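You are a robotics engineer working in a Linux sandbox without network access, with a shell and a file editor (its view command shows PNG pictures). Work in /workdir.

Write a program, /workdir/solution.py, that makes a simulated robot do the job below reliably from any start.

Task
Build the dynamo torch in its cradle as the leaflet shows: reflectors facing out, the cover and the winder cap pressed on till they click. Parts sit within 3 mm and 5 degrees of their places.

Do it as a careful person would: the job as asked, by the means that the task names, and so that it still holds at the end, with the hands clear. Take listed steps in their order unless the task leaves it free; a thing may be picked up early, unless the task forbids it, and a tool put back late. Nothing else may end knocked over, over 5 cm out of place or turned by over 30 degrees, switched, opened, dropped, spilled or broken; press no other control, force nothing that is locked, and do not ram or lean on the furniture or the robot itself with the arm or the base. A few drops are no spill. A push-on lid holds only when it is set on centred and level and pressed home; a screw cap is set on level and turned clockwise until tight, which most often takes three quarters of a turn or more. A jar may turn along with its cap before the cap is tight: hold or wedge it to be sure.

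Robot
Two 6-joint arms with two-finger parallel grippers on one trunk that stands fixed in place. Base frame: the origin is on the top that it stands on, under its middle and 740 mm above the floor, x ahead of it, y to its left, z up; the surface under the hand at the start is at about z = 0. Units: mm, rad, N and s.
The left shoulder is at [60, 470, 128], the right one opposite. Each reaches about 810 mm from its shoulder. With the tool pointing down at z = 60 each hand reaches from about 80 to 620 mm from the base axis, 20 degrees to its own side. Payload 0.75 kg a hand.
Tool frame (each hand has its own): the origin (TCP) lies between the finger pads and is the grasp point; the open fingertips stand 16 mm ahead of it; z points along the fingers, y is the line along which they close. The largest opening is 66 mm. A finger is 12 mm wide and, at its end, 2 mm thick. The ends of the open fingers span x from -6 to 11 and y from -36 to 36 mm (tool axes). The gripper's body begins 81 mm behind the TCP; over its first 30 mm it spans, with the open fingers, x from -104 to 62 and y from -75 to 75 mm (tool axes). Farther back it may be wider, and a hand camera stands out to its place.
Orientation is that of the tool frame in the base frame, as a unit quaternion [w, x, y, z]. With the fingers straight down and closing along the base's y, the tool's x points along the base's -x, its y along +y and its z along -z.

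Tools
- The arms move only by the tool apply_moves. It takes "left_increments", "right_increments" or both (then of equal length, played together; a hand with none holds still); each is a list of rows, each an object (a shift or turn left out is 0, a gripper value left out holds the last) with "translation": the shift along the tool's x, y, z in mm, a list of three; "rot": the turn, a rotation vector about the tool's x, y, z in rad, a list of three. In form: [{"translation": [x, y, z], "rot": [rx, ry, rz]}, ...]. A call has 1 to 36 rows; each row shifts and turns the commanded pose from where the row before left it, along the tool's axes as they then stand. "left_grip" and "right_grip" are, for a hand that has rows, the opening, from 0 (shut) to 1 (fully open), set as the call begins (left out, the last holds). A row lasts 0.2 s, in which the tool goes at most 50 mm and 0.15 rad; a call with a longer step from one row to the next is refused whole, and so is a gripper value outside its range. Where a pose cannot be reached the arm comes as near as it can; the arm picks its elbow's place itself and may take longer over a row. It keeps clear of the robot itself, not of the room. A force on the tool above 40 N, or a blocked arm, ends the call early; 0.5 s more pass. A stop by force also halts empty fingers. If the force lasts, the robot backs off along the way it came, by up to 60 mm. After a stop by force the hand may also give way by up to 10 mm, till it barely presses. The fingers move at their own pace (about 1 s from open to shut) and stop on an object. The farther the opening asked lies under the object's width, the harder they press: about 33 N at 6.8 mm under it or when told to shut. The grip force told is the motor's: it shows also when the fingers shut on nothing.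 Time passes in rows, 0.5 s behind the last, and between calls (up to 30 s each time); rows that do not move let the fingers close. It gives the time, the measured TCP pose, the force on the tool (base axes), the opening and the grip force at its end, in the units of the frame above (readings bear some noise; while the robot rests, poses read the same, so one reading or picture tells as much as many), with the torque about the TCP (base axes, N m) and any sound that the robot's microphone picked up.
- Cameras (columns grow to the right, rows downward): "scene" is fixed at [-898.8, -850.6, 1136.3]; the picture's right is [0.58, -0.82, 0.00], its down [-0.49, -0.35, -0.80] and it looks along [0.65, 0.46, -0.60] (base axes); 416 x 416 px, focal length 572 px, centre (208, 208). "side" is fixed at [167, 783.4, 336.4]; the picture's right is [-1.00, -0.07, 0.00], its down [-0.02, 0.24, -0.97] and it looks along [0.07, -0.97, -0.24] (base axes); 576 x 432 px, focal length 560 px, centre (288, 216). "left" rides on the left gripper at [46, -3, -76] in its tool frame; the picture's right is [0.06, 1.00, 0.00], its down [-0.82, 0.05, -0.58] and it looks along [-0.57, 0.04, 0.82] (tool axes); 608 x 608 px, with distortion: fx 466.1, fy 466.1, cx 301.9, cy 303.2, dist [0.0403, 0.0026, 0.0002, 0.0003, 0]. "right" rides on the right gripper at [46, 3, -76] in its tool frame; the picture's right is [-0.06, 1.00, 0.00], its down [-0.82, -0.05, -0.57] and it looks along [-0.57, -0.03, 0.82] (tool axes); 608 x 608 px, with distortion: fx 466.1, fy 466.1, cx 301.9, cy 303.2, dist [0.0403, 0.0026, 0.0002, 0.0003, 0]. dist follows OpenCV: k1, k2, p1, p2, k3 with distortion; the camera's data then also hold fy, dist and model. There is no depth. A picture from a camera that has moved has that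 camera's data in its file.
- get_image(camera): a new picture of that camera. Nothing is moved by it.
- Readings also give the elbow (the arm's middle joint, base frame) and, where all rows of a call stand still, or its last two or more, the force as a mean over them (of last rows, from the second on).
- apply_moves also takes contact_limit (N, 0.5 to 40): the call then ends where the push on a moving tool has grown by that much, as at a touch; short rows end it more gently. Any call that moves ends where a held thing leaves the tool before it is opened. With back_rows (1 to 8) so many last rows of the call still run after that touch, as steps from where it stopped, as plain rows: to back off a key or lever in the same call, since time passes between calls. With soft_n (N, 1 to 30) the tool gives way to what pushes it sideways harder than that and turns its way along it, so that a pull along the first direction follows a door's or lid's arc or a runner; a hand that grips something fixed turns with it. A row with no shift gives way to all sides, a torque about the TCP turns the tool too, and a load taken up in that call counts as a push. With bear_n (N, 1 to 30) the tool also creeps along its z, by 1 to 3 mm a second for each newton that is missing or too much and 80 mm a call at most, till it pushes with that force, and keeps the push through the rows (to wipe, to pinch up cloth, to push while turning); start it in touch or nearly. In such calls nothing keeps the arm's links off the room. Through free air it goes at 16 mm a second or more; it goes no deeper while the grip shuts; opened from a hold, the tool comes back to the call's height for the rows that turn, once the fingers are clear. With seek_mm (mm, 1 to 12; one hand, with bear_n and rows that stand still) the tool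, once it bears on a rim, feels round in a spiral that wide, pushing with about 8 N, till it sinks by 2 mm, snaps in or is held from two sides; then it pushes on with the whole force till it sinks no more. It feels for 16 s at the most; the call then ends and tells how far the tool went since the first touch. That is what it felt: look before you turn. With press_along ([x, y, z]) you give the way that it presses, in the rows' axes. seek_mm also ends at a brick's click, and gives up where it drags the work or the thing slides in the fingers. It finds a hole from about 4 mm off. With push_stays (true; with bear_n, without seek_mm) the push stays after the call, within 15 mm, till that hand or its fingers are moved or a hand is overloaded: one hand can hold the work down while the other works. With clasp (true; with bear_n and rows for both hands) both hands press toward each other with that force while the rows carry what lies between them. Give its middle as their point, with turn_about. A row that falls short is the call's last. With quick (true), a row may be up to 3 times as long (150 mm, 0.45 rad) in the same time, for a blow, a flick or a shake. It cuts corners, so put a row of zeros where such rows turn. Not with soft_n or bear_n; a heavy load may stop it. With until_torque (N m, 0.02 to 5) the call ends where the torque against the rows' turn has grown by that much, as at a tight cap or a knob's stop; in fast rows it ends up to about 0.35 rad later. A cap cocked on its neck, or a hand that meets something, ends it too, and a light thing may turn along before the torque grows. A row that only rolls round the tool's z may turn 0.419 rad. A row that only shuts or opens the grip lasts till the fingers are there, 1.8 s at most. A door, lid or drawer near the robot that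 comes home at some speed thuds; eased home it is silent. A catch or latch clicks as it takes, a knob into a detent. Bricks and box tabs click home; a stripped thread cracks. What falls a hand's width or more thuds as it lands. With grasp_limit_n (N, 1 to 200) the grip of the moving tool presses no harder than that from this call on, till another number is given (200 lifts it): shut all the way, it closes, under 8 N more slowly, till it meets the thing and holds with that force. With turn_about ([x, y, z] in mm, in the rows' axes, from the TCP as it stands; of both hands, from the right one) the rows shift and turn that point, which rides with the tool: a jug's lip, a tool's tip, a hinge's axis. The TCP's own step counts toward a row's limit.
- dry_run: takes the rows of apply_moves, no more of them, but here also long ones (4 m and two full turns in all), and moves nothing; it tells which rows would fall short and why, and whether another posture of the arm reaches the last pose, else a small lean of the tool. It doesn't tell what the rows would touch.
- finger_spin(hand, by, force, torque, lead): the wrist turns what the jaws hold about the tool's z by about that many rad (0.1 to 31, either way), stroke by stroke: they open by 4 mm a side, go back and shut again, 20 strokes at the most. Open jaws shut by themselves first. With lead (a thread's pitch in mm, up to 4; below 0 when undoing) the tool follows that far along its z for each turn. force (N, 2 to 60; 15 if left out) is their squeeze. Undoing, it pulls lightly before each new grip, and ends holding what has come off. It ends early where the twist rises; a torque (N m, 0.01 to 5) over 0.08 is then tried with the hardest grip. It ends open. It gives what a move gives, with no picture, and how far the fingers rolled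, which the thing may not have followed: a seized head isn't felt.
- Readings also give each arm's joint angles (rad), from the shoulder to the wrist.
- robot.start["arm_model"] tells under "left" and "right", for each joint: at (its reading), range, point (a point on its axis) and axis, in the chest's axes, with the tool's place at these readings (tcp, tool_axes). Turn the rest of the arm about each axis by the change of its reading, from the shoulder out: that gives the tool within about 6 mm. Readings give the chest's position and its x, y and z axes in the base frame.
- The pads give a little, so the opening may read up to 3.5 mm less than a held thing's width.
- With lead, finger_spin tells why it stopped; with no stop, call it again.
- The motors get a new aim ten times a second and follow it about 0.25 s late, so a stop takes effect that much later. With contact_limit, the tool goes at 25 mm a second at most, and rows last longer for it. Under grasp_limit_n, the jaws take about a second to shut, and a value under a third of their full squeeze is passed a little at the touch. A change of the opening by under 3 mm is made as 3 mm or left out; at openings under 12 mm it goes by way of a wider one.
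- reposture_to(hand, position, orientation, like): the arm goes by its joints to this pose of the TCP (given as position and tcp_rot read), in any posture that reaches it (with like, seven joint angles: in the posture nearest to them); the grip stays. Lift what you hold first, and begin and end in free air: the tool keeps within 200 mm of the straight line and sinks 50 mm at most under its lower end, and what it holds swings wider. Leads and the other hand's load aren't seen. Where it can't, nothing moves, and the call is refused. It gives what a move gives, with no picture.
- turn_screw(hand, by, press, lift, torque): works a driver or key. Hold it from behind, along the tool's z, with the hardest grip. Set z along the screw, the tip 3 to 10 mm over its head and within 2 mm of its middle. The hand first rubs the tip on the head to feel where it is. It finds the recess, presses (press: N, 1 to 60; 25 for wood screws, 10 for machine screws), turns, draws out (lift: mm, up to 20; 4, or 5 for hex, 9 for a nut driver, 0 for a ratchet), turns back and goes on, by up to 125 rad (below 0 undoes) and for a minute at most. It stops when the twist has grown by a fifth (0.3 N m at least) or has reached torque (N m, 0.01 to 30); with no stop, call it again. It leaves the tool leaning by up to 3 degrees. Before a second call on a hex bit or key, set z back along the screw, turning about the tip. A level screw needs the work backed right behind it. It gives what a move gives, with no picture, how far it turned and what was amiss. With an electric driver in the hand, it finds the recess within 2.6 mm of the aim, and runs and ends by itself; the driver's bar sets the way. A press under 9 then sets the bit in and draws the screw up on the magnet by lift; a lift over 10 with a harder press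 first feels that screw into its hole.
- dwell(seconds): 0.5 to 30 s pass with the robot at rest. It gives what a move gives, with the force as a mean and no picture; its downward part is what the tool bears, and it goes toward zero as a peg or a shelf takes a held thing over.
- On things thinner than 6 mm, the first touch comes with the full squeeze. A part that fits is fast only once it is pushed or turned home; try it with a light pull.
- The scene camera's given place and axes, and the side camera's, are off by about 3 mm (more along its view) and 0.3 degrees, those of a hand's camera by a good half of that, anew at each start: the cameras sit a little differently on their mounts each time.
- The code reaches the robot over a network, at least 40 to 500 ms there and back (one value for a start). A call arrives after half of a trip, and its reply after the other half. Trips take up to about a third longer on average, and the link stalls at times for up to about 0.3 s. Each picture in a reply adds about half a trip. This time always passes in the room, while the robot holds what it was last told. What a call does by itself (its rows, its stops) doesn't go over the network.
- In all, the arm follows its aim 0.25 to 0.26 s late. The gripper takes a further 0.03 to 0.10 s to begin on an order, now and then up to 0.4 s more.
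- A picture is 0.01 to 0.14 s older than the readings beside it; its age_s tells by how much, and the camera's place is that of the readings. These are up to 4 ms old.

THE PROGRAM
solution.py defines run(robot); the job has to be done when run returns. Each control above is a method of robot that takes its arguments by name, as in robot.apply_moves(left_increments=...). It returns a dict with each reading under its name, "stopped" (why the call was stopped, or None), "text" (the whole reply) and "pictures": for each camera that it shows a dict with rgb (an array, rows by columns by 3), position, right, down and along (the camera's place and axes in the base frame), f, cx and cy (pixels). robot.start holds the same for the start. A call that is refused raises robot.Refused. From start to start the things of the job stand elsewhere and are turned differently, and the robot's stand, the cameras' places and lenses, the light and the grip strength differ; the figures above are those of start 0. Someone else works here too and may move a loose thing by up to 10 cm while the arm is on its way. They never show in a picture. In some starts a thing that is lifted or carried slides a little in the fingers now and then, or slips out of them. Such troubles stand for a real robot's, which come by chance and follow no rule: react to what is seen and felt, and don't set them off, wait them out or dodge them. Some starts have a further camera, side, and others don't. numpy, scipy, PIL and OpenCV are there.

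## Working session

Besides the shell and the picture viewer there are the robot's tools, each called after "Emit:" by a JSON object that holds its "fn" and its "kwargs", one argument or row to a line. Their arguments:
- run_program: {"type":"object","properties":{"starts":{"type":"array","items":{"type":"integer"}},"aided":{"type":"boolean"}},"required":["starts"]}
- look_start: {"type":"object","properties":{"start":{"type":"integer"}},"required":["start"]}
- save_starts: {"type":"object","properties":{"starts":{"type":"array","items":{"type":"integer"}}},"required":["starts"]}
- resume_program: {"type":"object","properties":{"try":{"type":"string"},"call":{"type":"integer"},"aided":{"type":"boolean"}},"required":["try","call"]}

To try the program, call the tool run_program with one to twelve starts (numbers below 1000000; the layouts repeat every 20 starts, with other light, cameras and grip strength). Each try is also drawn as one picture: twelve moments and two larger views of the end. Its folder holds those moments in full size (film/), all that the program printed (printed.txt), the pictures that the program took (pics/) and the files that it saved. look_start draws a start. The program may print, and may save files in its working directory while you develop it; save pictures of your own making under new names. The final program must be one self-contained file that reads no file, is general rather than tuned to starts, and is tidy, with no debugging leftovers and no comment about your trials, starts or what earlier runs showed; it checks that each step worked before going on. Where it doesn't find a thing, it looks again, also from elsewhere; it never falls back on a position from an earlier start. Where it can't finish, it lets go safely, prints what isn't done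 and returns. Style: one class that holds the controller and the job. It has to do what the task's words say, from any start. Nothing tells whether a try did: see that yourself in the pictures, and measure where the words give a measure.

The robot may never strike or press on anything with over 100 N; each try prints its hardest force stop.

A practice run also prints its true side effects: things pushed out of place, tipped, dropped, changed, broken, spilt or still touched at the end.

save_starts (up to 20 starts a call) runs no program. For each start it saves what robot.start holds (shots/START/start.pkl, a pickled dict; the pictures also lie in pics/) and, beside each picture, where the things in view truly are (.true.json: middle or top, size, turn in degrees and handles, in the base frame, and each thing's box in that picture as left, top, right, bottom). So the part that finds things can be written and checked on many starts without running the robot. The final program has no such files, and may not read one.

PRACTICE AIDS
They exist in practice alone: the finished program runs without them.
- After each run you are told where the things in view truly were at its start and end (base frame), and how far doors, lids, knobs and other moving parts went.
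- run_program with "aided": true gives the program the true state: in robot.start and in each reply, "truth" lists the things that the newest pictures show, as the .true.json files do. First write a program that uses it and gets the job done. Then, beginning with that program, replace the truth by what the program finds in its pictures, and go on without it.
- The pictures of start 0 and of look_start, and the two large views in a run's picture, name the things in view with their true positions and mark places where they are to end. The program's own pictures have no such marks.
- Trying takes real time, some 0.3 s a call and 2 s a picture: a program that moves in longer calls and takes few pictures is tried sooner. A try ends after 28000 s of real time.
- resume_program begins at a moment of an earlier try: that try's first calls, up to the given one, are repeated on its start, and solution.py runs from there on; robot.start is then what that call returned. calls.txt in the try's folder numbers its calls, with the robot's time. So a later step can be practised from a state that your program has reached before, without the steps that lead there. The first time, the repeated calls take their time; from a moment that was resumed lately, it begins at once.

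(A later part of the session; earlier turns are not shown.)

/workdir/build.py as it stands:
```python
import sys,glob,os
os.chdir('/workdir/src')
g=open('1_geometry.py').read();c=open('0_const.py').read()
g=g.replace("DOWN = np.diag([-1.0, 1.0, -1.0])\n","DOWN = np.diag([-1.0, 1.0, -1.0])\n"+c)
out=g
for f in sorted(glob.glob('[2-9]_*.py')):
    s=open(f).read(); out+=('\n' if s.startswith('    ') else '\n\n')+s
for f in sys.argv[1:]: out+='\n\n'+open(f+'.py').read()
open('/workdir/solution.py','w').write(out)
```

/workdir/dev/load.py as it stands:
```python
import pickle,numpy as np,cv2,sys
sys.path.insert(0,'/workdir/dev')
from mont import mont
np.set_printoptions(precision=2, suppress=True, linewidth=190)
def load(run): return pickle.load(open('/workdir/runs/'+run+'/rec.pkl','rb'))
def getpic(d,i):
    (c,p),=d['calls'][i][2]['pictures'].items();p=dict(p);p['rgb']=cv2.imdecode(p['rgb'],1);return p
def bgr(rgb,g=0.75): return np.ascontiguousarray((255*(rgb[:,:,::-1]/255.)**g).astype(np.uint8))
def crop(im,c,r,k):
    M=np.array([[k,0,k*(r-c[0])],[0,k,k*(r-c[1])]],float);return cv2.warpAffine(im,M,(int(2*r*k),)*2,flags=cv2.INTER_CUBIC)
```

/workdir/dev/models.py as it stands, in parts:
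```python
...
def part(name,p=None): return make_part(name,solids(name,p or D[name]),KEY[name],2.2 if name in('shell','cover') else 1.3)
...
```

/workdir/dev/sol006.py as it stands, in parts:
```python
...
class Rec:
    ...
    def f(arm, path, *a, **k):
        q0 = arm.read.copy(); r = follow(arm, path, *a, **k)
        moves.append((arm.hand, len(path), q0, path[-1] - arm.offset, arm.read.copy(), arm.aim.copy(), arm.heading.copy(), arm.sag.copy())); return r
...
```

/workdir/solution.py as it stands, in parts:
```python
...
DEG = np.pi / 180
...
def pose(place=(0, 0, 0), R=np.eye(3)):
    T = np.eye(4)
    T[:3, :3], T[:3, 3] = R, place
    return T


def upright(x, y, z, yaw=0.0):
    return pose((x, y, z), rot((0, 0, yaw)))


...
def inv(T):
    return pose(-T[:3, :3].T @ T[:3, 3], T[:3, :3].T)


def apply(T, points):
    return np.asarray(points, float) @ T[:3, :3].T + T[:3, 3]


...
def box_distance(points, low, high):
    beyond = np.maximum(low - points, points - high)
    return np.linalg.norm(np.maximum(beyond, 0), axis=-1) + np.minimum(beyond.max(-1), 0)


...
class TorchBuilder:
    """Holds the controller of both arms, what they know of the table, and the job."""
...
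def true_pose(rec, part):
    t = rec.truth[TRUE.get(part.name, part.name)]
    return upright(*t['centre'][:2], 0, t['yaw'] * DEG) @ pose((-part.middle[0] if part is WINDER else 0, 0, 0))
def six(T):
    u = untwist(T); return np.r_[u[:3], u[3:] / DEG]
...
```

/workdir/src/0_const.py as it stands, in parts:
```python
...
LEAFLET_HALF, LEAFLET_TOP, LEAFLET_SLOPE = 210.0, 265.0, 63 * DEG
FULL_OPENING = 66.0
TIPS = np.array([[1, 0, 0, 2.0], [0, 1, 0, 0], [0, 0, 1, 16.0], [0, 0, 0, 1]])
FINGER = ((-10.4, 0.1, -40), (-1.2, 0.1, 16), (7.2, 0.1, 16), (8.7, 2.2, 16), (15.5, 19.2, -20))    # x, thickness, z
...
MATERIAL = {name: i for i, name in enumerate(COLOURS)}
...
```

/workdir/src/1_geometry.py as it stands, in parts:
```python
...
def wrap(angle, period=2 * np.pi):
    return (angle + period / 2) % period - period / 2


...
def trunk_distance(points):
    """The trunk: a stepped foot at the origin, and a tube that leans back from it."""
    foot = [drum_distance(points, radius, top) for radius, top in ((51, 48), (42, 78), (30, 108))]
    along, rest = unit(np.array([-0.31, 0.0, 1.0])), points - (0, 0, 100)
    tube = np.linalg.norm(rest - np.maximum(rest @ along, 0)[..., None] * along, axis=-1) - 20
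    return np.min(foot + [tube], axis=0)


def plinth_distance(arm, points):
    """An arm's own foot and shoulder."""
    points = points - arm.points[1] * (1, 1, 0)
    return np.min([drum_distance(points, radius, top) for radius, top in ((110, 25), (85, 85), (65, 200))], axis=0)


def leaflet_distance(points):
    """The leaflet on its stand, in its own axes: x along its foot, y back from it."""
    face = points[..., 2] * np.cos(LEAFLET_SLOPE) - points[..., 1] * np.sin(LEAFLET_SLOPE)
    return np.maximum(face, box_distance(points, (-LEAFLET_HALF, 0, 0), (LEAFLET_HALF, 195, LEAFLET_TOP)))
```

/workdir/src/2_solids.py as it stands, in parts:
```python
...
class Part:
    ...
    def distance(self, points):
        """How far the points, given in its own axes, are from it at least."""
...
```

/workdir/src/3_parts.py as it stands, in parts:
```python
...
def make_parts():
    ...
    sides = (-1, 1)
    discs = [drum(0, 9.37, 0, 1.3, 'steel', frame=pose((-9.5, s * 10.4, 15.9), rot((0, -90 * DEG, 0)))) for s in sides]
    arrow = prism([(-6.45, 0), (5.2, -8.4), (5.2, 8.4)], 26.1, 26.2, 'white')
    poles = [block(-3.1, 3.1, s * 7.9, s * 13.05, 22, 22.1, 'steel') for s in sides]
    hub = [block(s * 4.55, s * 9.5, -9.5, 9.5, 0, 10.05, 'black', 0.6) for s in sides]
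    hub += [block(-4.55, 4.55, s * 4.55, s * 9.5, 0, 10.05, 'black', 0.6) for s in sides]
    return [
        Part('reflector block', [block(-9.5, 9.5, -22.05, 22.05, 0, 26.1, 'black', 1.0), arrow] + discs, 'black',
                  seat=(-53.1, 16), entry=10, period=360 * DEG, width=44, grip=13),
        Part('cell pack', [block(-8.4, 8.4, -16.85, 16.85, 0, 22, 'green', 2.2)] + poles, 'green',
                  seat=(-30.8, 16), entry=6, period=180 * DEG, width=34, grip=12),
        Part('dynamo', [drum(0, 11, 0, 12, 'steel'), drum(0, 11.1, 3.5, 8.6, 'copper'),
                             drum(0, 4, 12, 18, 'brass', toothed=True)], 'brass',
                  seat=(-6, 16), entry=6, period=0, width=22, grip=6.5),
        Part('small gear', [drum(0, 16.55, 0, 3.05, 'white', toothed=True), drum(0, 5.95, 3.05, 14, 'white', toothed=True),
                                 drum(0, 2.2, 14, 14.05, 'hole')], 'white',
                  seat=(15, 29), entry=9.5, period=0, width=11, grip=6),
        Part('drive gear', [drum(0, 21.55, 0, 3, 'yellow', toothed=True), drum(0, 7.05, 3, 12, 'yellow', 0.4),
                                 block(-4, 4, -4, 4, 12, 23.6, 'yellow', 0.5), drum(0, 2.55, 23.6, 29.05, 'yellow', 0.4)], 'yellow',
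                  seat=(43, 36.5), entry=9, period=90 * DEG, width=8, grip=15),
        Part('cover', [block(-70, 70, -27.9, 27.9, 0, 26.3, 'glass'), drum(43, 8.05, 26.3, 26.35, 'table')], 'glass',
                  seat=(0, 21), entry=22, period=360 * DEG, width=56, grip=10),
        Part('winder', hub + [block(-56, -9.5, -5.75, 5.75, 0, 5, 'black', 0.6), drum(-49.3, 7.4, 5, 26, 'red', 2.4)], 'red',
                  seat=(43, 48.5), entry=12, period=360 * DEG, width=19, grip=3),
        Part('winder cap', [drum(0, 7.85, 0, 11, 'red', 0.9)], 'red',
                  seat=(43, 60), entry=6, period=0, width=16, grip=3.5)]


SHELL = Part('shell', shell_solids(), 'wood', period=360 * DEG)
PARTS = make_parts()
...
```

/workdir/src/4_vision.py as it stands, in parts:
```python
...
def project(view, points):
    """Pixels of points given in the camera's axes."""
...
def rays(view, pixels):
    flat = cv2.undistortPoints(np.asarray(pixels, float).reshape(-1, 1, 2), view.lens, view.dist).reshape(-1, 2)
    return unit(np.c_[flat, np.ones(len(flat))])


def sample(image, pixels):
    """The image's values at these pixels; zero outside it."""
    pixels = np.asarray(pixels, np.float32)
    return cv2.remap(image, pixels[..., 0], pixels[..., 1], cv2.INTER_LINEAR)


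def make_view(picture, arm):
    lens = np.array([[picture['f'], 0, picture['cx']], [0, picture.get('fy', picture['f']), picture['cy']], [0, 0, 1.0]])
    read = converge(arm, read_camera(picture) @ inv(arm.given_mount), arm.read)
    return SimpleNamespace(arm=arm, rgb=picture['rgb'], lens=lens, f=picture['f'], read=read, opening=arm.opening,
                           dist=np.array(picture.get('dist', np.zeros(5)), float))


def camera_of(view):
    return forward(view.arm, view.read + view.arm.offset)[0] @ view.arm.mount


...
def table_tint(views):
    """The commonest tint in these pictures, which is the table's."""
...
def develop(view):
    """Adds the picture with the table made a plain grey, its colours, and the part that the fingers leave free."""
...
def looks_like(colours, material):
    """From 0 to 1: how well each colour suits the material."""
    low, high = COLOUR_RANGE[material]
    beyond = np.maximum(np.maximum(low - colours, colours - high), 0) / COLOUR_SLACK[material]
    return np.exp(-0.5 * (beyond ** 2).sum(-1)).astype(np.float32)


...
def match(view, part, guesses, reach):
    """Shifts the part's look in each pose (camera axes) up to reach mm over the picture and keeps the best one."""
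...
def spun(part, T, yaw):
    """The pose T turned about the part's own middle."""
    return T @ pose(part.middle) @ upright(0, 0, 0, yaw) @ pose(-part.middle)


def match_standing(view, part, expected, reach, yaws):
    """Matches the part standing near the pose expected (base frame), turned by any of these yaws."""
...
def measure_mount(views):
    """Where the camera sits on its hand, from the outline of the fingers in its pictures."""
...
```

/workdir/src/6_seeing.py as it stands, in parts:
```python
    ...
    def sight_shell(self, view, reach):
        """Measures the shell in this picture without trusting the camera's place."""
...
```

View /workdir/pics/t.png

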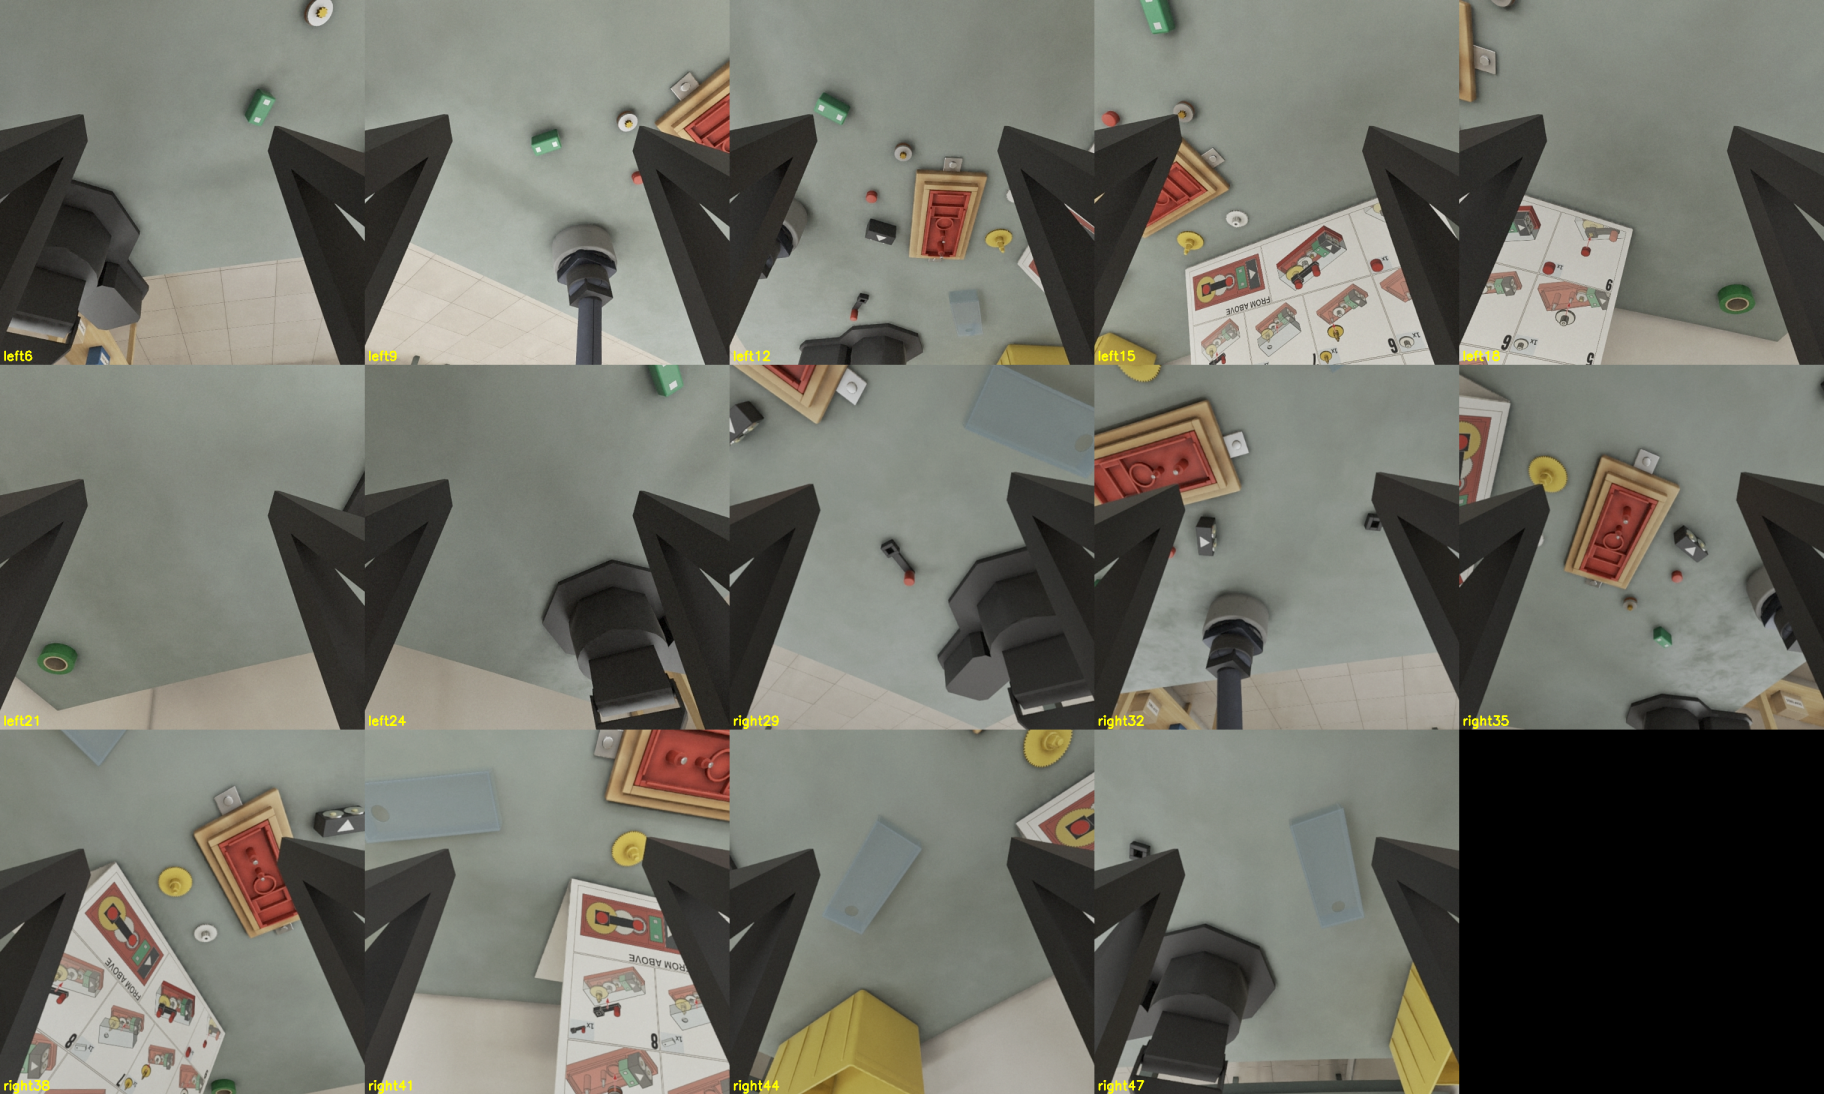

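```bash
cd /workdir && python3 - <<'E'
import re
s=open('src/3_parts.py').read()
s=s.replace("width=44, grip=13","width=44, grip=10").replace("width=34, grip=12","width=34, grip=11.5").replace("width=22, grip=6.5","width=22, grip=5")
s=s.replace("entry=9.5, period=0, width=11, grip=6","entry=9, period=0, width=11, grip=5").replace("seat=(43, 36.5), entry=9, period=90 * DEG, width=8, grip=15","seat=(43, 37), entry=9, period=90 * DEG, width=8, grip=14")
s=s.replace("seat=(0, 21), entry=22, period=360 * DEG, width=56, grip=10","seat=(0, 21.5), entry=4, period=360 * DEG, width=56, grip=8")
s=s.replace("seat=(43, 48.5), entry=12, period=360 * DEG, width=19, grip=3","seat=(43, 49), entry=12, period=360 * DEG, width=19, grip=2.5").replace("seat=(43, 60), entry=6, period=0, width=16, grip=3.5","seat=(43, 61), entry=6.4, period=0, width=16, grip=2.5")
s=s.replace("\n                  seat=","\n             seat=")
open('src/3_parts.py','w').write(s)
E
cat > src/4b_survey.py <<'E'
E
rm src/4b_survey.py
cat >> src/4_vision.py <<'E'


# ---------------------------------------------------------------- searching the table

def on_table(view, pixels, height):
    """Where the rays of these pixels meet the level height over the table; far off if they never do."""
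    camera = camera_of(view)
    directions = rays(view, pixels) @ camera[:3, :3].T
    return camera[:3, 3] + directions * ((height - camera[2, 3]) / np.minimum(directions[:, 2], -0.01))[:, None]


def in_work_area(points):
    return box_distance(points[..., :2], *WORK_AREA) < 0


def patches(view, material, least, most, height):
    """The middles (base frame) of the material's patches in the work area, between these sizes in square mm."""
    mask = (looks_like(view.colours, material) * view.free > 0.5).astype(np.uint8)
    _, _, stats, pixels = cv2.connectedComponentsWithStats(cv2.morphologyEx(mask, cv2.MORPH_CLOSE, np.ones((3, 3))))
    points = on_table(view, pixels, height)
    areas = stats[:, cv2.CC_STAT_AREA] * (apply(inv(camera_of(view)), points)[:, 2] / view.f) ** 2
    keep = (areas > least) & (areas < most) & (stats[:, cv2.CC_STAT_AREA] > 8) & in_work_area(points)
    return points[1:][keep[1:]]


def sharpness(view, part, place):
    """How well the picture would show the part there: its size, times the share of it that is in view."""
    points = apply(inv(camera_of(view)) @ place, part.outline)
    return (sample(view.free, project(view, points)[None])[0] * (points[:, 2] > 30)).mean() ** 2 / np.linalg.norm(points.mean(0))


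def find_leaflet(views):
    """The leaflet's pose that puts paper on its face and table around it, by ever finer random search; or None."""
    papers = [(looks_like(view.colours, MATERIAL['white']) - looks_like(view.colours, 0)) * view.free for view in views]
    slope = np.array([0, np.cos(LEAFLET_SLOPE), np.sin(LEAFLET_SLOPE)])
    random = np.random.default_rng(0)
    guesses = random.uniform((150, -500, -np.pi), (750, 500, 0), (12000, 3))
    for margin in (40, 25, 15, 8, 5, 3):
        xs, rises = np.linspace(-1, 1, 9) * (LEAFLET_HALF - margin), np.array([0, 25, 50, 90]) + margin
        face = [(x, 0, 0) + margin * slope for x in xs] + [(x, 0, 0) + rise * slope for x in xs[::4] for rise in rises]
        around = [(x, -margin, 0) for x in xs] + [(s * (LEAFLET_HALF + margin), 0, 0) + rise * slope for s in (-1, 1) for rise in rises]
        x, y, z = np.array(face + around).T
        c, s = np.cos(guesses[:, 2:]), np.sin(guesses[:, 2:])
        points = np.stack([guesses[:, :1] + c * x - s * y, guesses[:, 1:2] + s * x + c * y, z + 0 * c], -1)
        total, count = 0, 0.5
        for view, paper in zip(views, papers):
            pixels = project(view, apply(inv(camera_of(view)), points))
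            total, count = total + sample(cv2.GaussianBlur(paper, (0, 0), margin / 2), pixels), count + sample(view.free, pixels)
        scores = (total / count * np.r_[np.ones(len(face)), -np.ones(len(around))]).mean(1)
        best = guesses[np.argsort(-scores)[:15]]
        guesses = np.repeat(best, 60, 0) + random.normal(size=(900, 3)) * margin * (0.4, 0.4, 0.0025)
    return upright(*best[:, :2].mean(0), 0, best[:, 2].mean()) if scores.max() > 0.3 else None
E
python3 - <<'E'
s=open('/workdir/src/0_const.py').read()
s=s.replace("FULL_OPENING = 66.0\n","WORK_AREA = np.array([(-110.0, -560.0), (640.0, 560.0)])\nFULL_OPENING = 66.0\n")
open('/workdir/src/0_const.py','w').write(s)
E
cat > dev/sv.py <<'E'
import sys,os,subprocess,time
sys.path.insert(0,'/workdir/dev')
from load import *
subprocess.run('cd /workdir && cp solution.py /tmp/keep.py && python3 build.py aid && mv solution.py dev/sol.py && mv /tmp/keep.py solution.py',shell=True)
from sol import *
RUNS=['010_start%d'%n for n in (20,23,24,25,28,29,30,32,33,35,36,37)]
def setup(run,calibrated=True):
    d=load(run);b=TorchBuilder(SimpleNamespace(start=d['start']));e=d['extra'];V={'survey':[],'shell':[]}
    for arm,off,m in zip(b.arms,e['offsets'],e['mounts']):
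        raw=[]
        for tag,hand,i,read,op in e['log']:
            if hand==arm.hand:
                arm.read=read;arm.opening=op;raw.append((tag,make_view(getpic(d,i),arm)))
        arm.tint=table_tint([v for t,v in raw if t=='survey'])
        if calibrated: arm.offset=off;arm.mount=arm.finger_mount=m
        else: arm.mount=arm.finger_mount=measure_mount([develop(v) for t,v in raw[:7:2]])
        for t,v in raw: V[t].append(develop(v))
    rec=SimpleNamespace(truth=e['truth'])
    t=rec.truth['leaflet'];rec.leaflet=upright(*t['centre'][:2], 0, t['yaw'] * DEG) @ pose((0, -96, 0))
    return b,V,rec,e
E
cat > dev/s2.py <<'E'
from sv import *
for run in RUNS:
    b,V,rec,e=setup(run)
    t=time.time();L=find_leaflet(V['survey'])
    print(run,None if L is None else six(inv(rec.leaflet)@L),'%.1f s'%(time.time()-t), six(inv(true_pose(rec,SHELL))@e['shell']))
E
cd dev && python3 s2.py
```

```text
010_start20 [-2.62  8.    0.    0.    0.   -0.06] 1.3 s [-1.07  6.3   0.    0.    0.    0.61]
010_start23 [-2.73 -6.24  0.    0.    0.   -0.02] 1.2 s [ 0.39 -8.29  0.    0.    0.    0.09]
010_start24 [ 2.8   6.15  0.    0.    0.   -0.74] 1.1 s [3.72 3.88 0.   0.   0.   0.04]
010_start25 [-10.15   6.54   0.     0.     0.     1.04] 1.4 s [-5.99  3.21  0.    0.    0.    1.02]
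010_start28 [1.8  1.23 0.   0.   0.   0.25] 1.2 s [ 1.82  0.16  0.    0.    0.   -0.2 ]
010_start29 [ 1.58  8.07  0.    0.    0.   -0.66] 1.0 s [ 0.59  5.94  0.    0.    0.   -0.84]
010_start30 [ 1.51  4.5   0.    0.    0.   -0.23] 1.1 s [ 2.    2.04  0.    0.    0.   -0.37]
010_start32 [-1.71 -2.5   0.    0.    0.    0.24] 1.2 s [-2.5  -5.03  0.    0.    0.   -0.18]
010_start33 [ 1.46  4.07  0.    0.    0.   -0.52] 1.1 s [ 0.94  2.57  0.    0.    0.   -0.14]
010_start35 [0.69 4.15 0.   0.   0.   0.08] 1.0 s [1.16 1.21 0.   0.   0.   0.23]
010_start36 [-1.78 -5.78  0.    0.    0.   -0.45] 1.0 s [-0.2  -8.16  0.    0.    0.    0.57]
010_start37 [-2.55 -4.1   0.    0.    0.    0.5 ] 1.0 s [-1.92 -4.78  0.    0.    0.   -0.21]
```

```bash
cd /workdir && cat > src/6b_survey.py <<'E'
E
rm src/6b_survey.py; cat >> src/6_seeing.py <<'E'

    # ------------------------------------------------------------ finding things

    def candidates(self, views, part, near=None):
        """The places where the part seems to stand in these pictures, the likeliest first; near: within 15 cm of this."""
        area = np.prod((part.high - part.low)[:2])
        seeds = np.concatenate([patches(view, part.key, min(area / 12, 400) * part.showing, 3 * area, part.middle[2]) for view in views])
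        if near is not None:
            seeds = seeds[np.linalg.norm(seeds - near, axis=1) < 150]
        seeds = seeds[self.room(seeds, part) > 3]
        yaws = np.arange(0, part.period or 0.1, 15 * DEG)
        found = []
        while len(seeds) and len(found) < 6:
            close = np.linalg.norm(seeds[:, None] - seeds, axis=2) < 12 + part.radius / 2
            group = close[close.sum(1).argmax()]
            place, seeds = pose(seeds[group].mean(0) - part.middle), seeds[~group]
            best = sorted(views, key=lambda view: -sharpness(view, part, place))[:3]
            matches = []
            for view in best:
                if sharpness(view, part, place) > 0.4 * sharpness(best[0], part, place):
                    matches.append(match_standing(view, part, place, 15 + part.radius / 2, yaws))
            matches = [match for match in matches if match is not None and match.seen > 0.5]
            if matches:
                found.append(max(matches, key=lambda match: match.score))
                found[-1].all = matches
        return sorted(found, key=lambda match: -match.score)

    def room(self, points, but):
        """How far these points are from the robot's feet and from all known things but one."""
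        gaps = [trunk_distance(points)] + [plinth_distance(arm, points) for arm in self.arms]
        gaps += [part.distance(apply(inv(T), points)) for part, T in self.places.items() if part is not but]
        if self.leaflet is not None:
            gaps.append(leaflet_distance(apply(inv(self.leaflet), points)))
        return np.min(gaps, axis=0)
E
sed -i 's/ \* part.showing//' src/6_seeing.py
cat > dev/s3.py <<'E'
from sv import *
for run in RUNS:
    b,V,rec,e=setup(run,False)
    t=time.time();C=b.candidates(V['survey'],SHELL);tr=true_pose(rec,SHELL)
    print(run,'%.1f s'%(time.time()-t),[('%.2f'%c.score,six(inv(tr)@c.place)[[0,1,5]].round(),['%.2f'%m.score for m in c.all]) for c in C])
    for flip in (0,np.pi):
        b.places[SHELL]=spun(SHELL,C[0].place,flip)
        vs=sorted(V['survey'],key=lambda v:-sharpness(v,SHELL,b.places[SHELL]))[:4]
        t=time.time();fits=[b.sight_shell(v,45) for v in vs]
        print('   ',round(six(inv(tr)@b.places[SHELL])[5]),[(v.arm.hand[0],'%.2f'%f.fit,int(f.count)) for v,f in zip(vs,fits) if f],'%.1f s'%(time.time()-t))
E
cd dev && python3 s3.py
```

```text
010_start20 1.3 s [('0.55', array([  6.,   1., 178.]), ['0.55', '0.50', '0.46']), ('0.51', array([ -0.,   4., 178.]), ['0.51', '0.46']), ('0.05', array([  72.,  213., -167.]), ['-0.06', '0.05'])]
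    178 [('r', '0.71', 1118), ('l', '0.76', 1222), ('r', '0.71', 761), ('r', '0.66', 701)] 1.1 s
    -2 [('r', '0.86', 1355), ('l', '0.90', 1425), ('r', '0.94', 970), ('r', '0.86', 917)] 1.1 s
010_start23 1.8 s [('0.66', array([19.,  7.,  4.]), ['0.66', '0.64', '0.65']), ('0.56', array([-41.,   6.,   4.]), ['0.54', '0.56']), ('-0.06', array([  80.,  210., -161.]), ['-0.06']), ('-0.06', array([ 18., 210., 154.]), ['-0.08', '-0.06']), ('-0.07', array([116., 245.,  49.]), ['-0.07', '-0.08'])]
    4 [('l', '0.91', 1400), ('l', '0.83', 1224), ('r', '0.89', 1217), ('l', '0.95', 844)] 1.2 s
    -176 [('l', '0.73', 1124), ('l', '0.65', 974), ('r', '0.73', 984), ('l', '0.49', 584)] 1.2 s
010_start24 2.0 s [('0.78', array([  12.,   -3., -177.]), ['0.54', '0.78']), ('0.60', array([  -5.,    1., -177.]), ['0.60']), ('0.10', array([-308., -589.,   93.]), ['-0.16', '0.10']), ('-0.03', array([ 111.,  199., -177.]), ['-0.03', '-0.07']), ('-0.08', array([-71., 221.,  18.]), ['-0.08']), ('-0.09', array([ 429.,  170., -102.]), ['-0.09'])]
    -177 [('r', '0.68', 1243), ('l', '0.73', 1268), ('l', '0.71', 530), ('r', '0.87', 595)] 1.1 s
    3 [('r', '0.84', 1516), ('l', '0.88', 1509), ('l', '0.77', 579), ('r', '0.89', 606)] 1.2 s
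010_start25 1.6 s [('0.68', array([   8.,    4., -175.]), ['0.48', '0.68']), ('0.62', array([18.,  8.,  5.]), ['0.62']), ('-0.06', array([114., 302., 155.]), ['-0.06']), ('-0.07', array([ 93., 230., -70.]), ['-0.08', '-0.07'])]
    -175 [('l', '0.67', 1187), ('r', '0.74', 1278), ('l', '0.91', 505), ('r', '0.80', 425)] 1.1 s
    5 [('l', '0.83', 1473), ('r', '0.89', 1548), ('l', '0.94', 497), ('r', '0.87', 459)] 1.2 s
010_start28 2.1 s [('0.66', array([-17.,   8.,  -8.]), ['0.66', '0.65', '0.64']), ('0.55', array([ 6.,  6., -8.]), ['0.55', '0.55', '0.49']), ('0.37', array([ -25.,  -49., -158.]), ['0.37', '0.18', '0.12']), ('0.00', array([235., 173.,  22.]), ['0.00', '-0.08'])]
    -8 [('l', '0.85', 1367), ('l', '0.80', 1210), ('r', '0.88', 1355), ('l', '0.90', 1160)] 1.3 s
    172 [('l', '0.71', 1119), ('l', '0.64', 966), ('l', '0.72', 903), ('r', '0.74', 1135)] 1.4 s
010_start29 1.3 s [('0.69', array([-27.,  -6.,  -6.]), ['0.49', '0.69', '0.38']), ('0.57', array([   7.,    5., -171.]), ['0.45', '0.32', '0.57']), ('0.01', array([128., 126.,  24.]), ['0.01', '-0.06'])]
    -6 [('l', '0.88', 1538), ('r', '0.89', 1560), ('l', '0.95', 708), ('r', '0.83', 342)] 1.2 s
    174 [('l', '0.73', 1292), ('r', '0.72', 1262), ('l', '0.84', 643), ('r', '0.78', 330)] 1.2 s
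010_start30 1.4 s [('0.78', array([-17.,   3.,   3.]), ['0.78', '0.70']), ('0.63', array([-7.,  8.,  3.]), ['0.63', '0.41']), ('0.01', array([ 115.,  206., -162.]), ['0.01', '-0.05']), ('-0.05', array([ 91., 217.,  18.]), ['-0.05', '-0.05'])]
    3 [('l', '0.88', 1586), ('r', '0.84', 1448), ('l', '0.91', 770), ('l', '0.87', 601)] 1.2 s
    -177 [('l', '0.72', 1303), ('r', '0.70', 1214), ('l', '0.76', 672), ('l', '0.77', 572)] 1.2 s
010_start32 1.7 s [('0.64', array([ 21., -22.,  -7.]), ['0.52', '0.64', '0.45']), ('-0.03', array([ 12., 215., 173.]), ['-0.03', '-0.08']), ('-0.04', array([ 69., 188., 173.]), ['-0.04', '-0.09'])]
    -7 [('l', '0.86', 1438), ('r', '0.87', 1183), ('l', '0.84', 903), ('l', '0.85', 752)] 1.2 s
    173 [('l', '0.70', 1166), ('r', '0.74', 1006), ('l', '0.70', 769), ('l', '0.55', 520)] 1.3 s
010_start33 1.5 s [('0.70', array([ -21.,   -5., -176.]), ['0.53', '0.70']), ('0.63', array([17., -0.,  4.]), ['0.52', '0.63']), ('-0.00', array([139., 212.,  19.]), ['-0.00', '-0.08'])]
    -176 [('l', '0.74', 1170), ('r', '0.76', 1166), ('l', '0.93', 490), ('r', '0.73', 619)] 1.1 s
    4 [('l', '0.88', 1374), ('r', '0.92', 1406), ('l', '0.96', 507), ('r', '0.84', 738)] 1.1 s
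010_start35 2.5 s [('0.66', array([-4., -6., -4.]), ['0.66', '0.64', '0.64']), ('0.56', array([-15.,  -5.,  -4.]), ['0.52', '0.54', '0.56']), ('0.18', array([-476., -541.,  -94.]), ['-0.12', '0.18']), ('0.06', array([116., 225.,  26.]), ['0.06'])]
    -4 [('r', '0.84', 1253), ('r', '0.91', 1291), ('r', '0.86', 1219), ('r', '0.88', 1302)] 1.7 s
    176 [('r', '0.70', 1048), ('r', '0.74', 1050), ('r', '0.72', 1031), ('r', '0.71', 1058)] 1.3 s
010_start36 1.9 s [('0.69', array([17.,  2.,  5.]), ['0.69', '0.53', '0.47']), ('-0.03', array([148., 227., 155.]), ['-0.08', '-0.03']), ('-0.03', array([ 74., 242., -40.]), ['-0.03']), ('-0.06', array([   8.,  225., -160.]), ['-0.06', '-0.07'])]
    5 [('l', '0.83', 1425), ('r', '0.85', 1418), ('r', '0.82', 931), ('l', '0.95', 966)] 1.8 s
    -175 [('l', '0.67', 1139), ('r', '0.71', 1191), ('l', '0.82', 834), ('r', '0.67', 778)] 1.3 s
010_start37 2.9 s [('0.72', array([   5.,    5., -178.]), ['0.61', '0.72', '0.57']), ('0.58', array([29.,  3.,  2.]), ['0.55', '0.58', '0.56']), ('0.35', array([ -33.,  -18., -103.]), ['0.35', '0.29', '0.17']), ('-0.01', array([ 11., 208., -13.]), ['-0.01', '-0.05']), ('-0.05', array([ 176.,  213., -178.]), ['-0.06', '-0.05'])]
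    -178 [('l', '0.69', 1145), ('r', '0.77', 1169), ('l', '0.56', 774), ('l', '0.78', 874)] 1.3 s
    2 [('l', '0.83', 1409), ('r', '0.89', 1365), ('l', '0.60', 840), ('l', '0.93', 996)] 1.6 s
```

```bash
cd /workdir/dev && cat > s4.py <<'E'
from sv import *
for run in RUNS:
    b,V,rec,e=setup(run,True)
    b.places[SHELL]=e['shell'];b.leaflet=find_leaflet(V['survey']);G=e['shell']@inv(true_pose(rec,SHELL))
    print(run)
    for p in PARTS:
        t=time.time();C=b.candidates(V['survey']+V['shell'],p);tr=G@true_pose(rec,p)
        def f(c):
            s=six(inv(tr)@c.place);d=np.linalg.norm(apply(c.place,p.middle)-apply(tr,p.middle))
            return '%s%.2f(%s t%.1f d%d y%d)'%('*' if d<15 else '',c.score,' '.join('%.2f'%m.score for m in c.all),c.on_table,d,wrap(s[5],p.period/DEG) if p.period else 0)
        print('  %-8s %.1fs'%(p.name[:8],time.time()-t),' '.join(f(c) for c in C[:2]))
E
python3 s4.py
```

```text
010_start20
  reflecto 2.3s *0.82(0.67 0.54 0.82 t1.0 d3 y2) 0.33(0.33 0.30 0.28 t0.9 d219 y-87)
  cell pac 0.5s *0.61(0.59 0.61 0.59 t0.9 d0 y-4)
  dynamo   0.5s *0.56(0.45 0.51 0.56 t1.0 d1 y0) 0.08(0.05 0.08 0.06 t0.4 d365 y0)
  small ge 0.6s *0.79(0.69 0.79 0.73 t1.0 d0 y0) 0.37(0.23 0.33 0.37 t0.7 d193 y0)
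  drive ge 0.5s *0.89(0.85 0.89 0.83 t0.8 d0 y-13)
  cover    1.1s *0.83(0.82 0.56 0.83 t0.9 d2 y-3) *0.72(0.72 0.72 0.69 t1.0 d2 y-3)
  winder   1.6s *0.71(0.71 0.67 0.68 t1.0 d3 y4) 0.42(0.20 0.42 0.24 t0.8 d270 y-160)
  winder c 0.9s *0.84(0.80 0.84 0.76 t0.8 d1 y0) 0.80(0.80 0.75 0.77 t0.6 d329 y0)
010_start23
  reflecto 2.2s *0.68(0.68 0.53 0.51 t0.7 d1 y2) 0.36(0.36 0.36 0.29 t0.9 d232 y-177)
  cell pac 0.6s *0.69(0.69 0.65 0.64 t0.9 d1 y3) 0.42(0.35 0.42 0.39 t0.4 d407 y63)
  dynamo   0.5s *0.64(0.64 0.64 0.64 t1.0 d1 y0) 0.05(0.05 t0.1 d394 y0)
  small ge 0.6s *0.83(0.67 0.83 0.68 t1.0 d0 y0) 0.28(0.28 0.25 0.03 t0.5 d326 y0)
  drive ge 0.5s *0.73(0.53 0.64 0.73 t1.0 d2 y28) 0.60(0.60 0.58 0.54 t0.1 d478 y-1)
  cover    0.6s *0.57(0.45 0.57 0.57 t1.0 d9 y8)
  winder   1.0s *0.75(0.70 0.69 0.75 t1.0 d2 y-4) 0.23(0.23 0.23 0.21 t1.0 d377 y-154)
  winder c 0.5s 0.89(0.89 0.86 0.88 t0.5 d426 y0) *0.83(0.82 0.83 0.81 t0.8 d0 y0)
010_start24
  reflecto 2.5s *0.58(0.39 0.47 0.58 t0.9 d1 y3) 0.36(0.36 0.35 0.34 t0.9 d320 y168)
  cell pac 0.5s *0.73(0.73 0.66 0.62 t0.9 d0 y3)
  dynamo   0.5s *0.46(0.43 0.46 0.37 t1.0 d0 y0) 0.11(0.11 0.09 0.09 t0.3 d372 y0)
  small ge 0.5s *0.83(0.68 0.83 0.80 t1.0 d0 y0) 0.45(0.45 0.16 0.21 t0.3 d308 y0)
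  drive ge 0.6s *0.87(0.83 0.87 0.85 t0.9 d0 y-24) 0.59(0.58 0.58 0.59 t0.1 d646 y35)
  cover    0.6s *0.66(0.66 0.48 0.56 t1.0 d5 y177)
  winder   0.8s *0.75(0.75 0.66 0.70 t1.0 d1 y-8) 0.34(0.34 0.17 0.29 t0.7 d371 y-23)
  winder c 0.5s 0.88(0.84 0.87 0.88 t0.5 d365 y0) 0.87(0.86 0.85 0.87 t0.5 d366 y0)
010_start25
  reflecto 2.1s *0.72(0.58 0.72 0.60 t1.0 d0 y-4) 0.33(0.28 0.33 0.33 t0.9 d480 y10)
  cell pac 0.5s *0.69(0.65 0.69 0.66 t0.9 d1 y-6)
  dynamo   0.4s *0.68(0.67 0.68 0.66 t1.0 d1 y0) -0.01(-0.06 -0.01 t0.5 d80 y0)
  small ge 0.5s *0.78(0.68 0.78 0.77 t1.0 d0 y0) 0.43(0.09 0.23 0.43 t0.6 d162 y0)
  drive ge 0.5s *0.76(0.71 0.76 0.74 t1.0 d3 y-39)
  cover    0.6s *0.78(0.78 0.49 0.53 t1.0 d2 y-1)
  winder   1.3s *0.73(0.73 0.73 0.71 t1.0 d2 y5) 0.23(0.15 0.23 t0.1 d582 y-99)
  winder c 0.6s 0.83(0.60 0.76 0.83 t0.6 d130 y0) 0.83(0.79 0.81 0.83 t0.6 d130 y0)
010_start28
  reflecto 2.5s *0.62(0.24 0.46 0.62 t0.9 d0 y-3) 0.36(0.36 0.27 0.29 t0.9 d244 y-18)
  cell pac 0.5s *0.70(0.67 0.70 0.64 t0.8 d0 y1)
  dynamo   0.5s *0.29(0.20 0.29 0.29 t1.0 d1 y0) 0.10(0.08 0.10 0.03 t0.5 d574 y0)
  small ge 0.7s *0.83(0.71 0.73 0.83 t1.0 d1 y0) 0.39(0.26 0.08 0.39 t0.7 d131 y0)
  drive ge 0.6s *0.75(0.75 0.71 0.53 t1.0 d2 y-44) 0.39(-0.10 0.39 0.38 t0.0 d581 y-14)
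  cover    0.9s *0.74(0.74 0.62 0.51 t1.0 d0 y4) *0.71(0.57 0.71 0.69 t0.9 d5 y4)
  winder   1.4s *0.76(0.76 0.54 0.75 t0.9 d0 y-4) 0.35(0.18 0.35 0.23 t0.0 d313 y-139)
  winder c 0.5s *0.88(0.85 0.87 0.88 t0.7 d0 y0) 0.87(0.87 0.80 0.84 t0.4 d214 y0)
010_start29
  reflecto 2.4s *0.65(0.65 0.50 0.63 t0.9 d1 y-3) 0.30(0.22 0.24 0.30 t0.8 d96 y-18)
  cell pac 0.5s *0.65(0.64 0.65 0.62 t0.9 d1 y-7) 0.47(0.31 0.47 t0.4 d403 y-7)
  dynamo   0.4s *0.67(0.67 0.63 0.61 t0.9 d2 y0) 0.09(0.09 0.08 t0.0 d512 y0)
  small ge 0.5s *0.74(0.72 0.74 0.39 t0.9 d1 y0) 0.46(0.46 0.16 0.15 t0.3 d579 y0)
  drive ge 0.5s *0.56(0.52 0.56 0.50 t1.0 d1 y-23) 0.16(-0.10 0.16 0.08 t0.0 d419 y6)
  cover    0.8s *0.73(0.73 0.64 0.68 t0.9 d4 y-4) *0.68(0.63 0.67 0.68 t0.8 d11 y-4)
  winder   1.3s *0.67(0.59 0.67 0.43 t1.0 d3 y-6) 0.30(0.21 0.30 0.25 t0.0 d404 y173)
  winder c 0.4s *0.87(0.83 0.87 0.85 t0.8 d1 y0) 0.83(0.82 0.80 0.83 t0.5 d271 y0)
010_start30
  reflecto 1.9s *0.56(0.44 0.56 0.55 t0.9 d0 y2) 0.33(0.33 0.29 0.30 t0.9 d271 y-147)
  cell pac 0.5s *0.67(0.60 0.67 0.58 t1.0 d0 y-2)
  dynamo   0.5s *0.65(0.65 0.65 0.65 t1.0 d2 y0) 0.12(0.10 0.12 0.02 t0.0 d132 y0)
  small ge 0.5s *0.79(0.75 0.79 0.47 t1.0 d2 y0) 0.56(0.43 0.27 0.56 t0.4 d513 y0)
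  drive ge 0.5s *0.79(0.79 0.66 0.73 t1.0 d0 y37) 0.59(0.59 0.59 0.58 t0.1 d498 y37)
  cover    0.6s *0.81(0.81 0.75 0.68 t1.0 d2 y0)
  winder   1.2s *0.78(0.78 0.78 t1.0 d3 y-3) 0.35(0.25 0.35 0.33 t0.0 d231 y146)
  winder c 0.4s 0.86(0.51 0.86 0.78 t0.5 d391 y0) *0.82(0.80 0.82 0.74 t0.9 d1 y0)
010_start32
  reflecto 2.4s *0.77(0.76 0.77 0.76 t1.0 d1 y3) 0.28(0.21 0.28 0.19 t0.1 d164 y-86)
  cell pac 0.5s *0.55(0.37 0.55 0.34 t0.9 d2 y5)
  dynamo   0.5s *0.70(0.70 0.66 0.64 t0.9 d0 y0) 0.14(0.04 0.14 t0.0 d322 y0)
  small ge 0.6s *0.81(0.81 0.71 0.77 t1.0 d0 y0) 0.39(0.39 0.22 0.24 t0.6 d419 y0)
  drive ge 0.7s *0.81(0.76 0.81 0.55 t0.9 d3 y-38) 0.58(0.53 0.58 0.45 t0.1 d426 y21)
  cover    0.8s *0.82(0.82 0.81 0.80 t1.0 d4 y-2) *0.72(0.59 0.72 0.64 t1.0 d2 y-2)
  winder   1.6s *0.61(0.54 0.46 0.61 t1.0 d2 y4) 0.35(0.07 0.35 0.25 t0.1 d951 y-175)
  winder c 0.5s *0.86(0.84 0.86 0.84 t0.8 d2 y0) 0.84(0.84 0.84 0.83 t0.5 d143 y0)
010_start33
  reflecto 2.3s *0.62(0.62 0.42 0.40 t0.8 d1 y-5) 0.31(0.24 0.31 0.19 t0.9 d461 y114)
  cell pac 0.7s *0.59(0.59 0.56 0.51 t1.0 d1 y-3) 0.38(0.32 0.38 t0.5 d545 y41)
  dynamo   0.5s 0.14(-0.01 0.13 0.14 t0.5 d610 y0) 0.11(0.11 0.11 0.01 t0.4 d667 y0)
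  small ge 0.6s *0.84(0.77 0.84 0.60 t1.0 d0 y0) 0.56(0.35 0.56 0.52 t0.3 d418 y0)
  drive ge 0.7s *0.89(0.75 0.89 0.86 t0.9 d0 y9) 0.59(0.59 0.59 0.56 t0.1 d479 y9)
  cover    0.8s *0.80(0.54 0.77 0.80 t1.0 d5 y5) *0.74(0.49 0.69 0.74 t0.9 d2 y5)
  winder   1.2s *0.68(0.66 0.54 0.68 t1.0 d0 y3) 0.40(0.18 0.40 0.33 t0.0 d518 y-41)
  winder c 0.5s 0.87(0.55 0.82 0.87 t0.0 d415 y0) 0.85(0.83 0.78 0.85 t0.4 d267 y0)
010_start35
  reflecto 2.1s *0.75(0.72 0.70 0.75 t0.9 d1 y-4) 0.44(0.29 0.27 0.44 t0.9 d156 y85)
  cell pac 0.5s *0.65(0.58 0.65 0.65 t0.9 d2 y-4)
  dynamo   0.5s *0.65(0.33 0.60 0.65 t1.0 d2 y0) 0.13(0.02 0.13 0.09 t0.2 d481 y0)
  small ge 0.6s *0.74(0.74 0.73 0.73 t1.0 d1 y0) 0.55(0.49 0.54 0.55 t0.3 d428 y0)
  drive ge 0.5s *0.88(0.76 0.88 0.73 t0.6 d0 y13) 0.34(0.06 0.34 0.13 t0.0 d241 y43)
  cover    1.0s *0.60(0.60 0.43 0.52 t1.0 d3 y-5) *0.59(0.29 0.59 0.40 t0.9 d8 y-5)
  winder   1.7s *0.74(0.65 0.74 0.72 t0.9 d1 y-7) 0.58(0.58 0.53 0.55 t0.8 d176 y112)
  winder c 0.5s 0.87(0.69 0.83 0.87 t0.0 d227 y0) 0.87(0.87 0.84 0.86 t0.6 d215 y0)
010_start36
  reflecto 2.0s *0.70(0.48 0.70 0.61 t0.9 d2 y6) 0.38(0.38 0.32 0.35 t0.9 d202 y-38)
  cell pac 0.5s *0.57(0.57 0.53 0.54 t0.7 d3 y1)
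  dynamo   0.5s *0.56(0.56 0.24 0.36 t1.0 d1 y0) 0.12(0.04 0.12 t0.0 d471 y0)
  small ge 0.5s *0.80(0.65 0.80 0.67 t1.0 d4 y0) 0.47(0.47 0.22 0.22 t0.3 d650 y0)
  drive ge 0.5s *0.86(0.83 0.86 0.80 t1.0 d2 y-20) 0.59(0.59 0.58 0.55 t0.1 d692 y9)
  cover    0.7s *0.74(0.60 0.74 0.71 t1.0 d2 y0)
  winder   1.3s *0.79(0.77 0.79 0.64 t1.0 d1 y-4) 0.50(0.40 0.35 0.50 t0.8 d172 y85)
  winder c 0.5s 0.87(0.87 0.86 0.87 t0.5 d175 y0) 0.87(0.87 0.87 0.84 t0.5 d175 y0)
010_start37
  reflecto 2.1s *0.76(0.71 0.76 0.70 t1.0 d2 y-3) 0.32(0.29 0.28 0.32 t0.8 d344 y56)
  cell pac 0.5s *0.58(0.58 0.55 0.48 t1.0 d0 y3)
  dynamo   0.5s *0.69(0.69 0.58 0.67 t0.9 d2 y0) 0.08(0.08 0.08 t0.3 d161 y0)
  small ge 0.5s *0.88(0.81 0.87 0.88 t1.0 d2 y0) 0.41(0.18 0.41 0.04 t0.7 d135 y0)
  drive ge 0.5s 0.60(0.59 0.60 t0.2 d648 y-7) *0.51(0.34 0.51 0.26 t1.0 d1 y37)
  cover    0.6s *0.80(0.80 0.66 0.77 t1.0 d1 y4)
  winder   1.6s *0.71(0.71 0.58 0.62 t1.0 d2 y7) 0.61(0.00 0.61 0.60 t0.1 d611 y-82)
  winder c 0.5s *0.81(0.81 0.79 0.81 t0.8 d0 y0) 0.78(0.78 0.78 0.77 t0.6 d164 y0)
```

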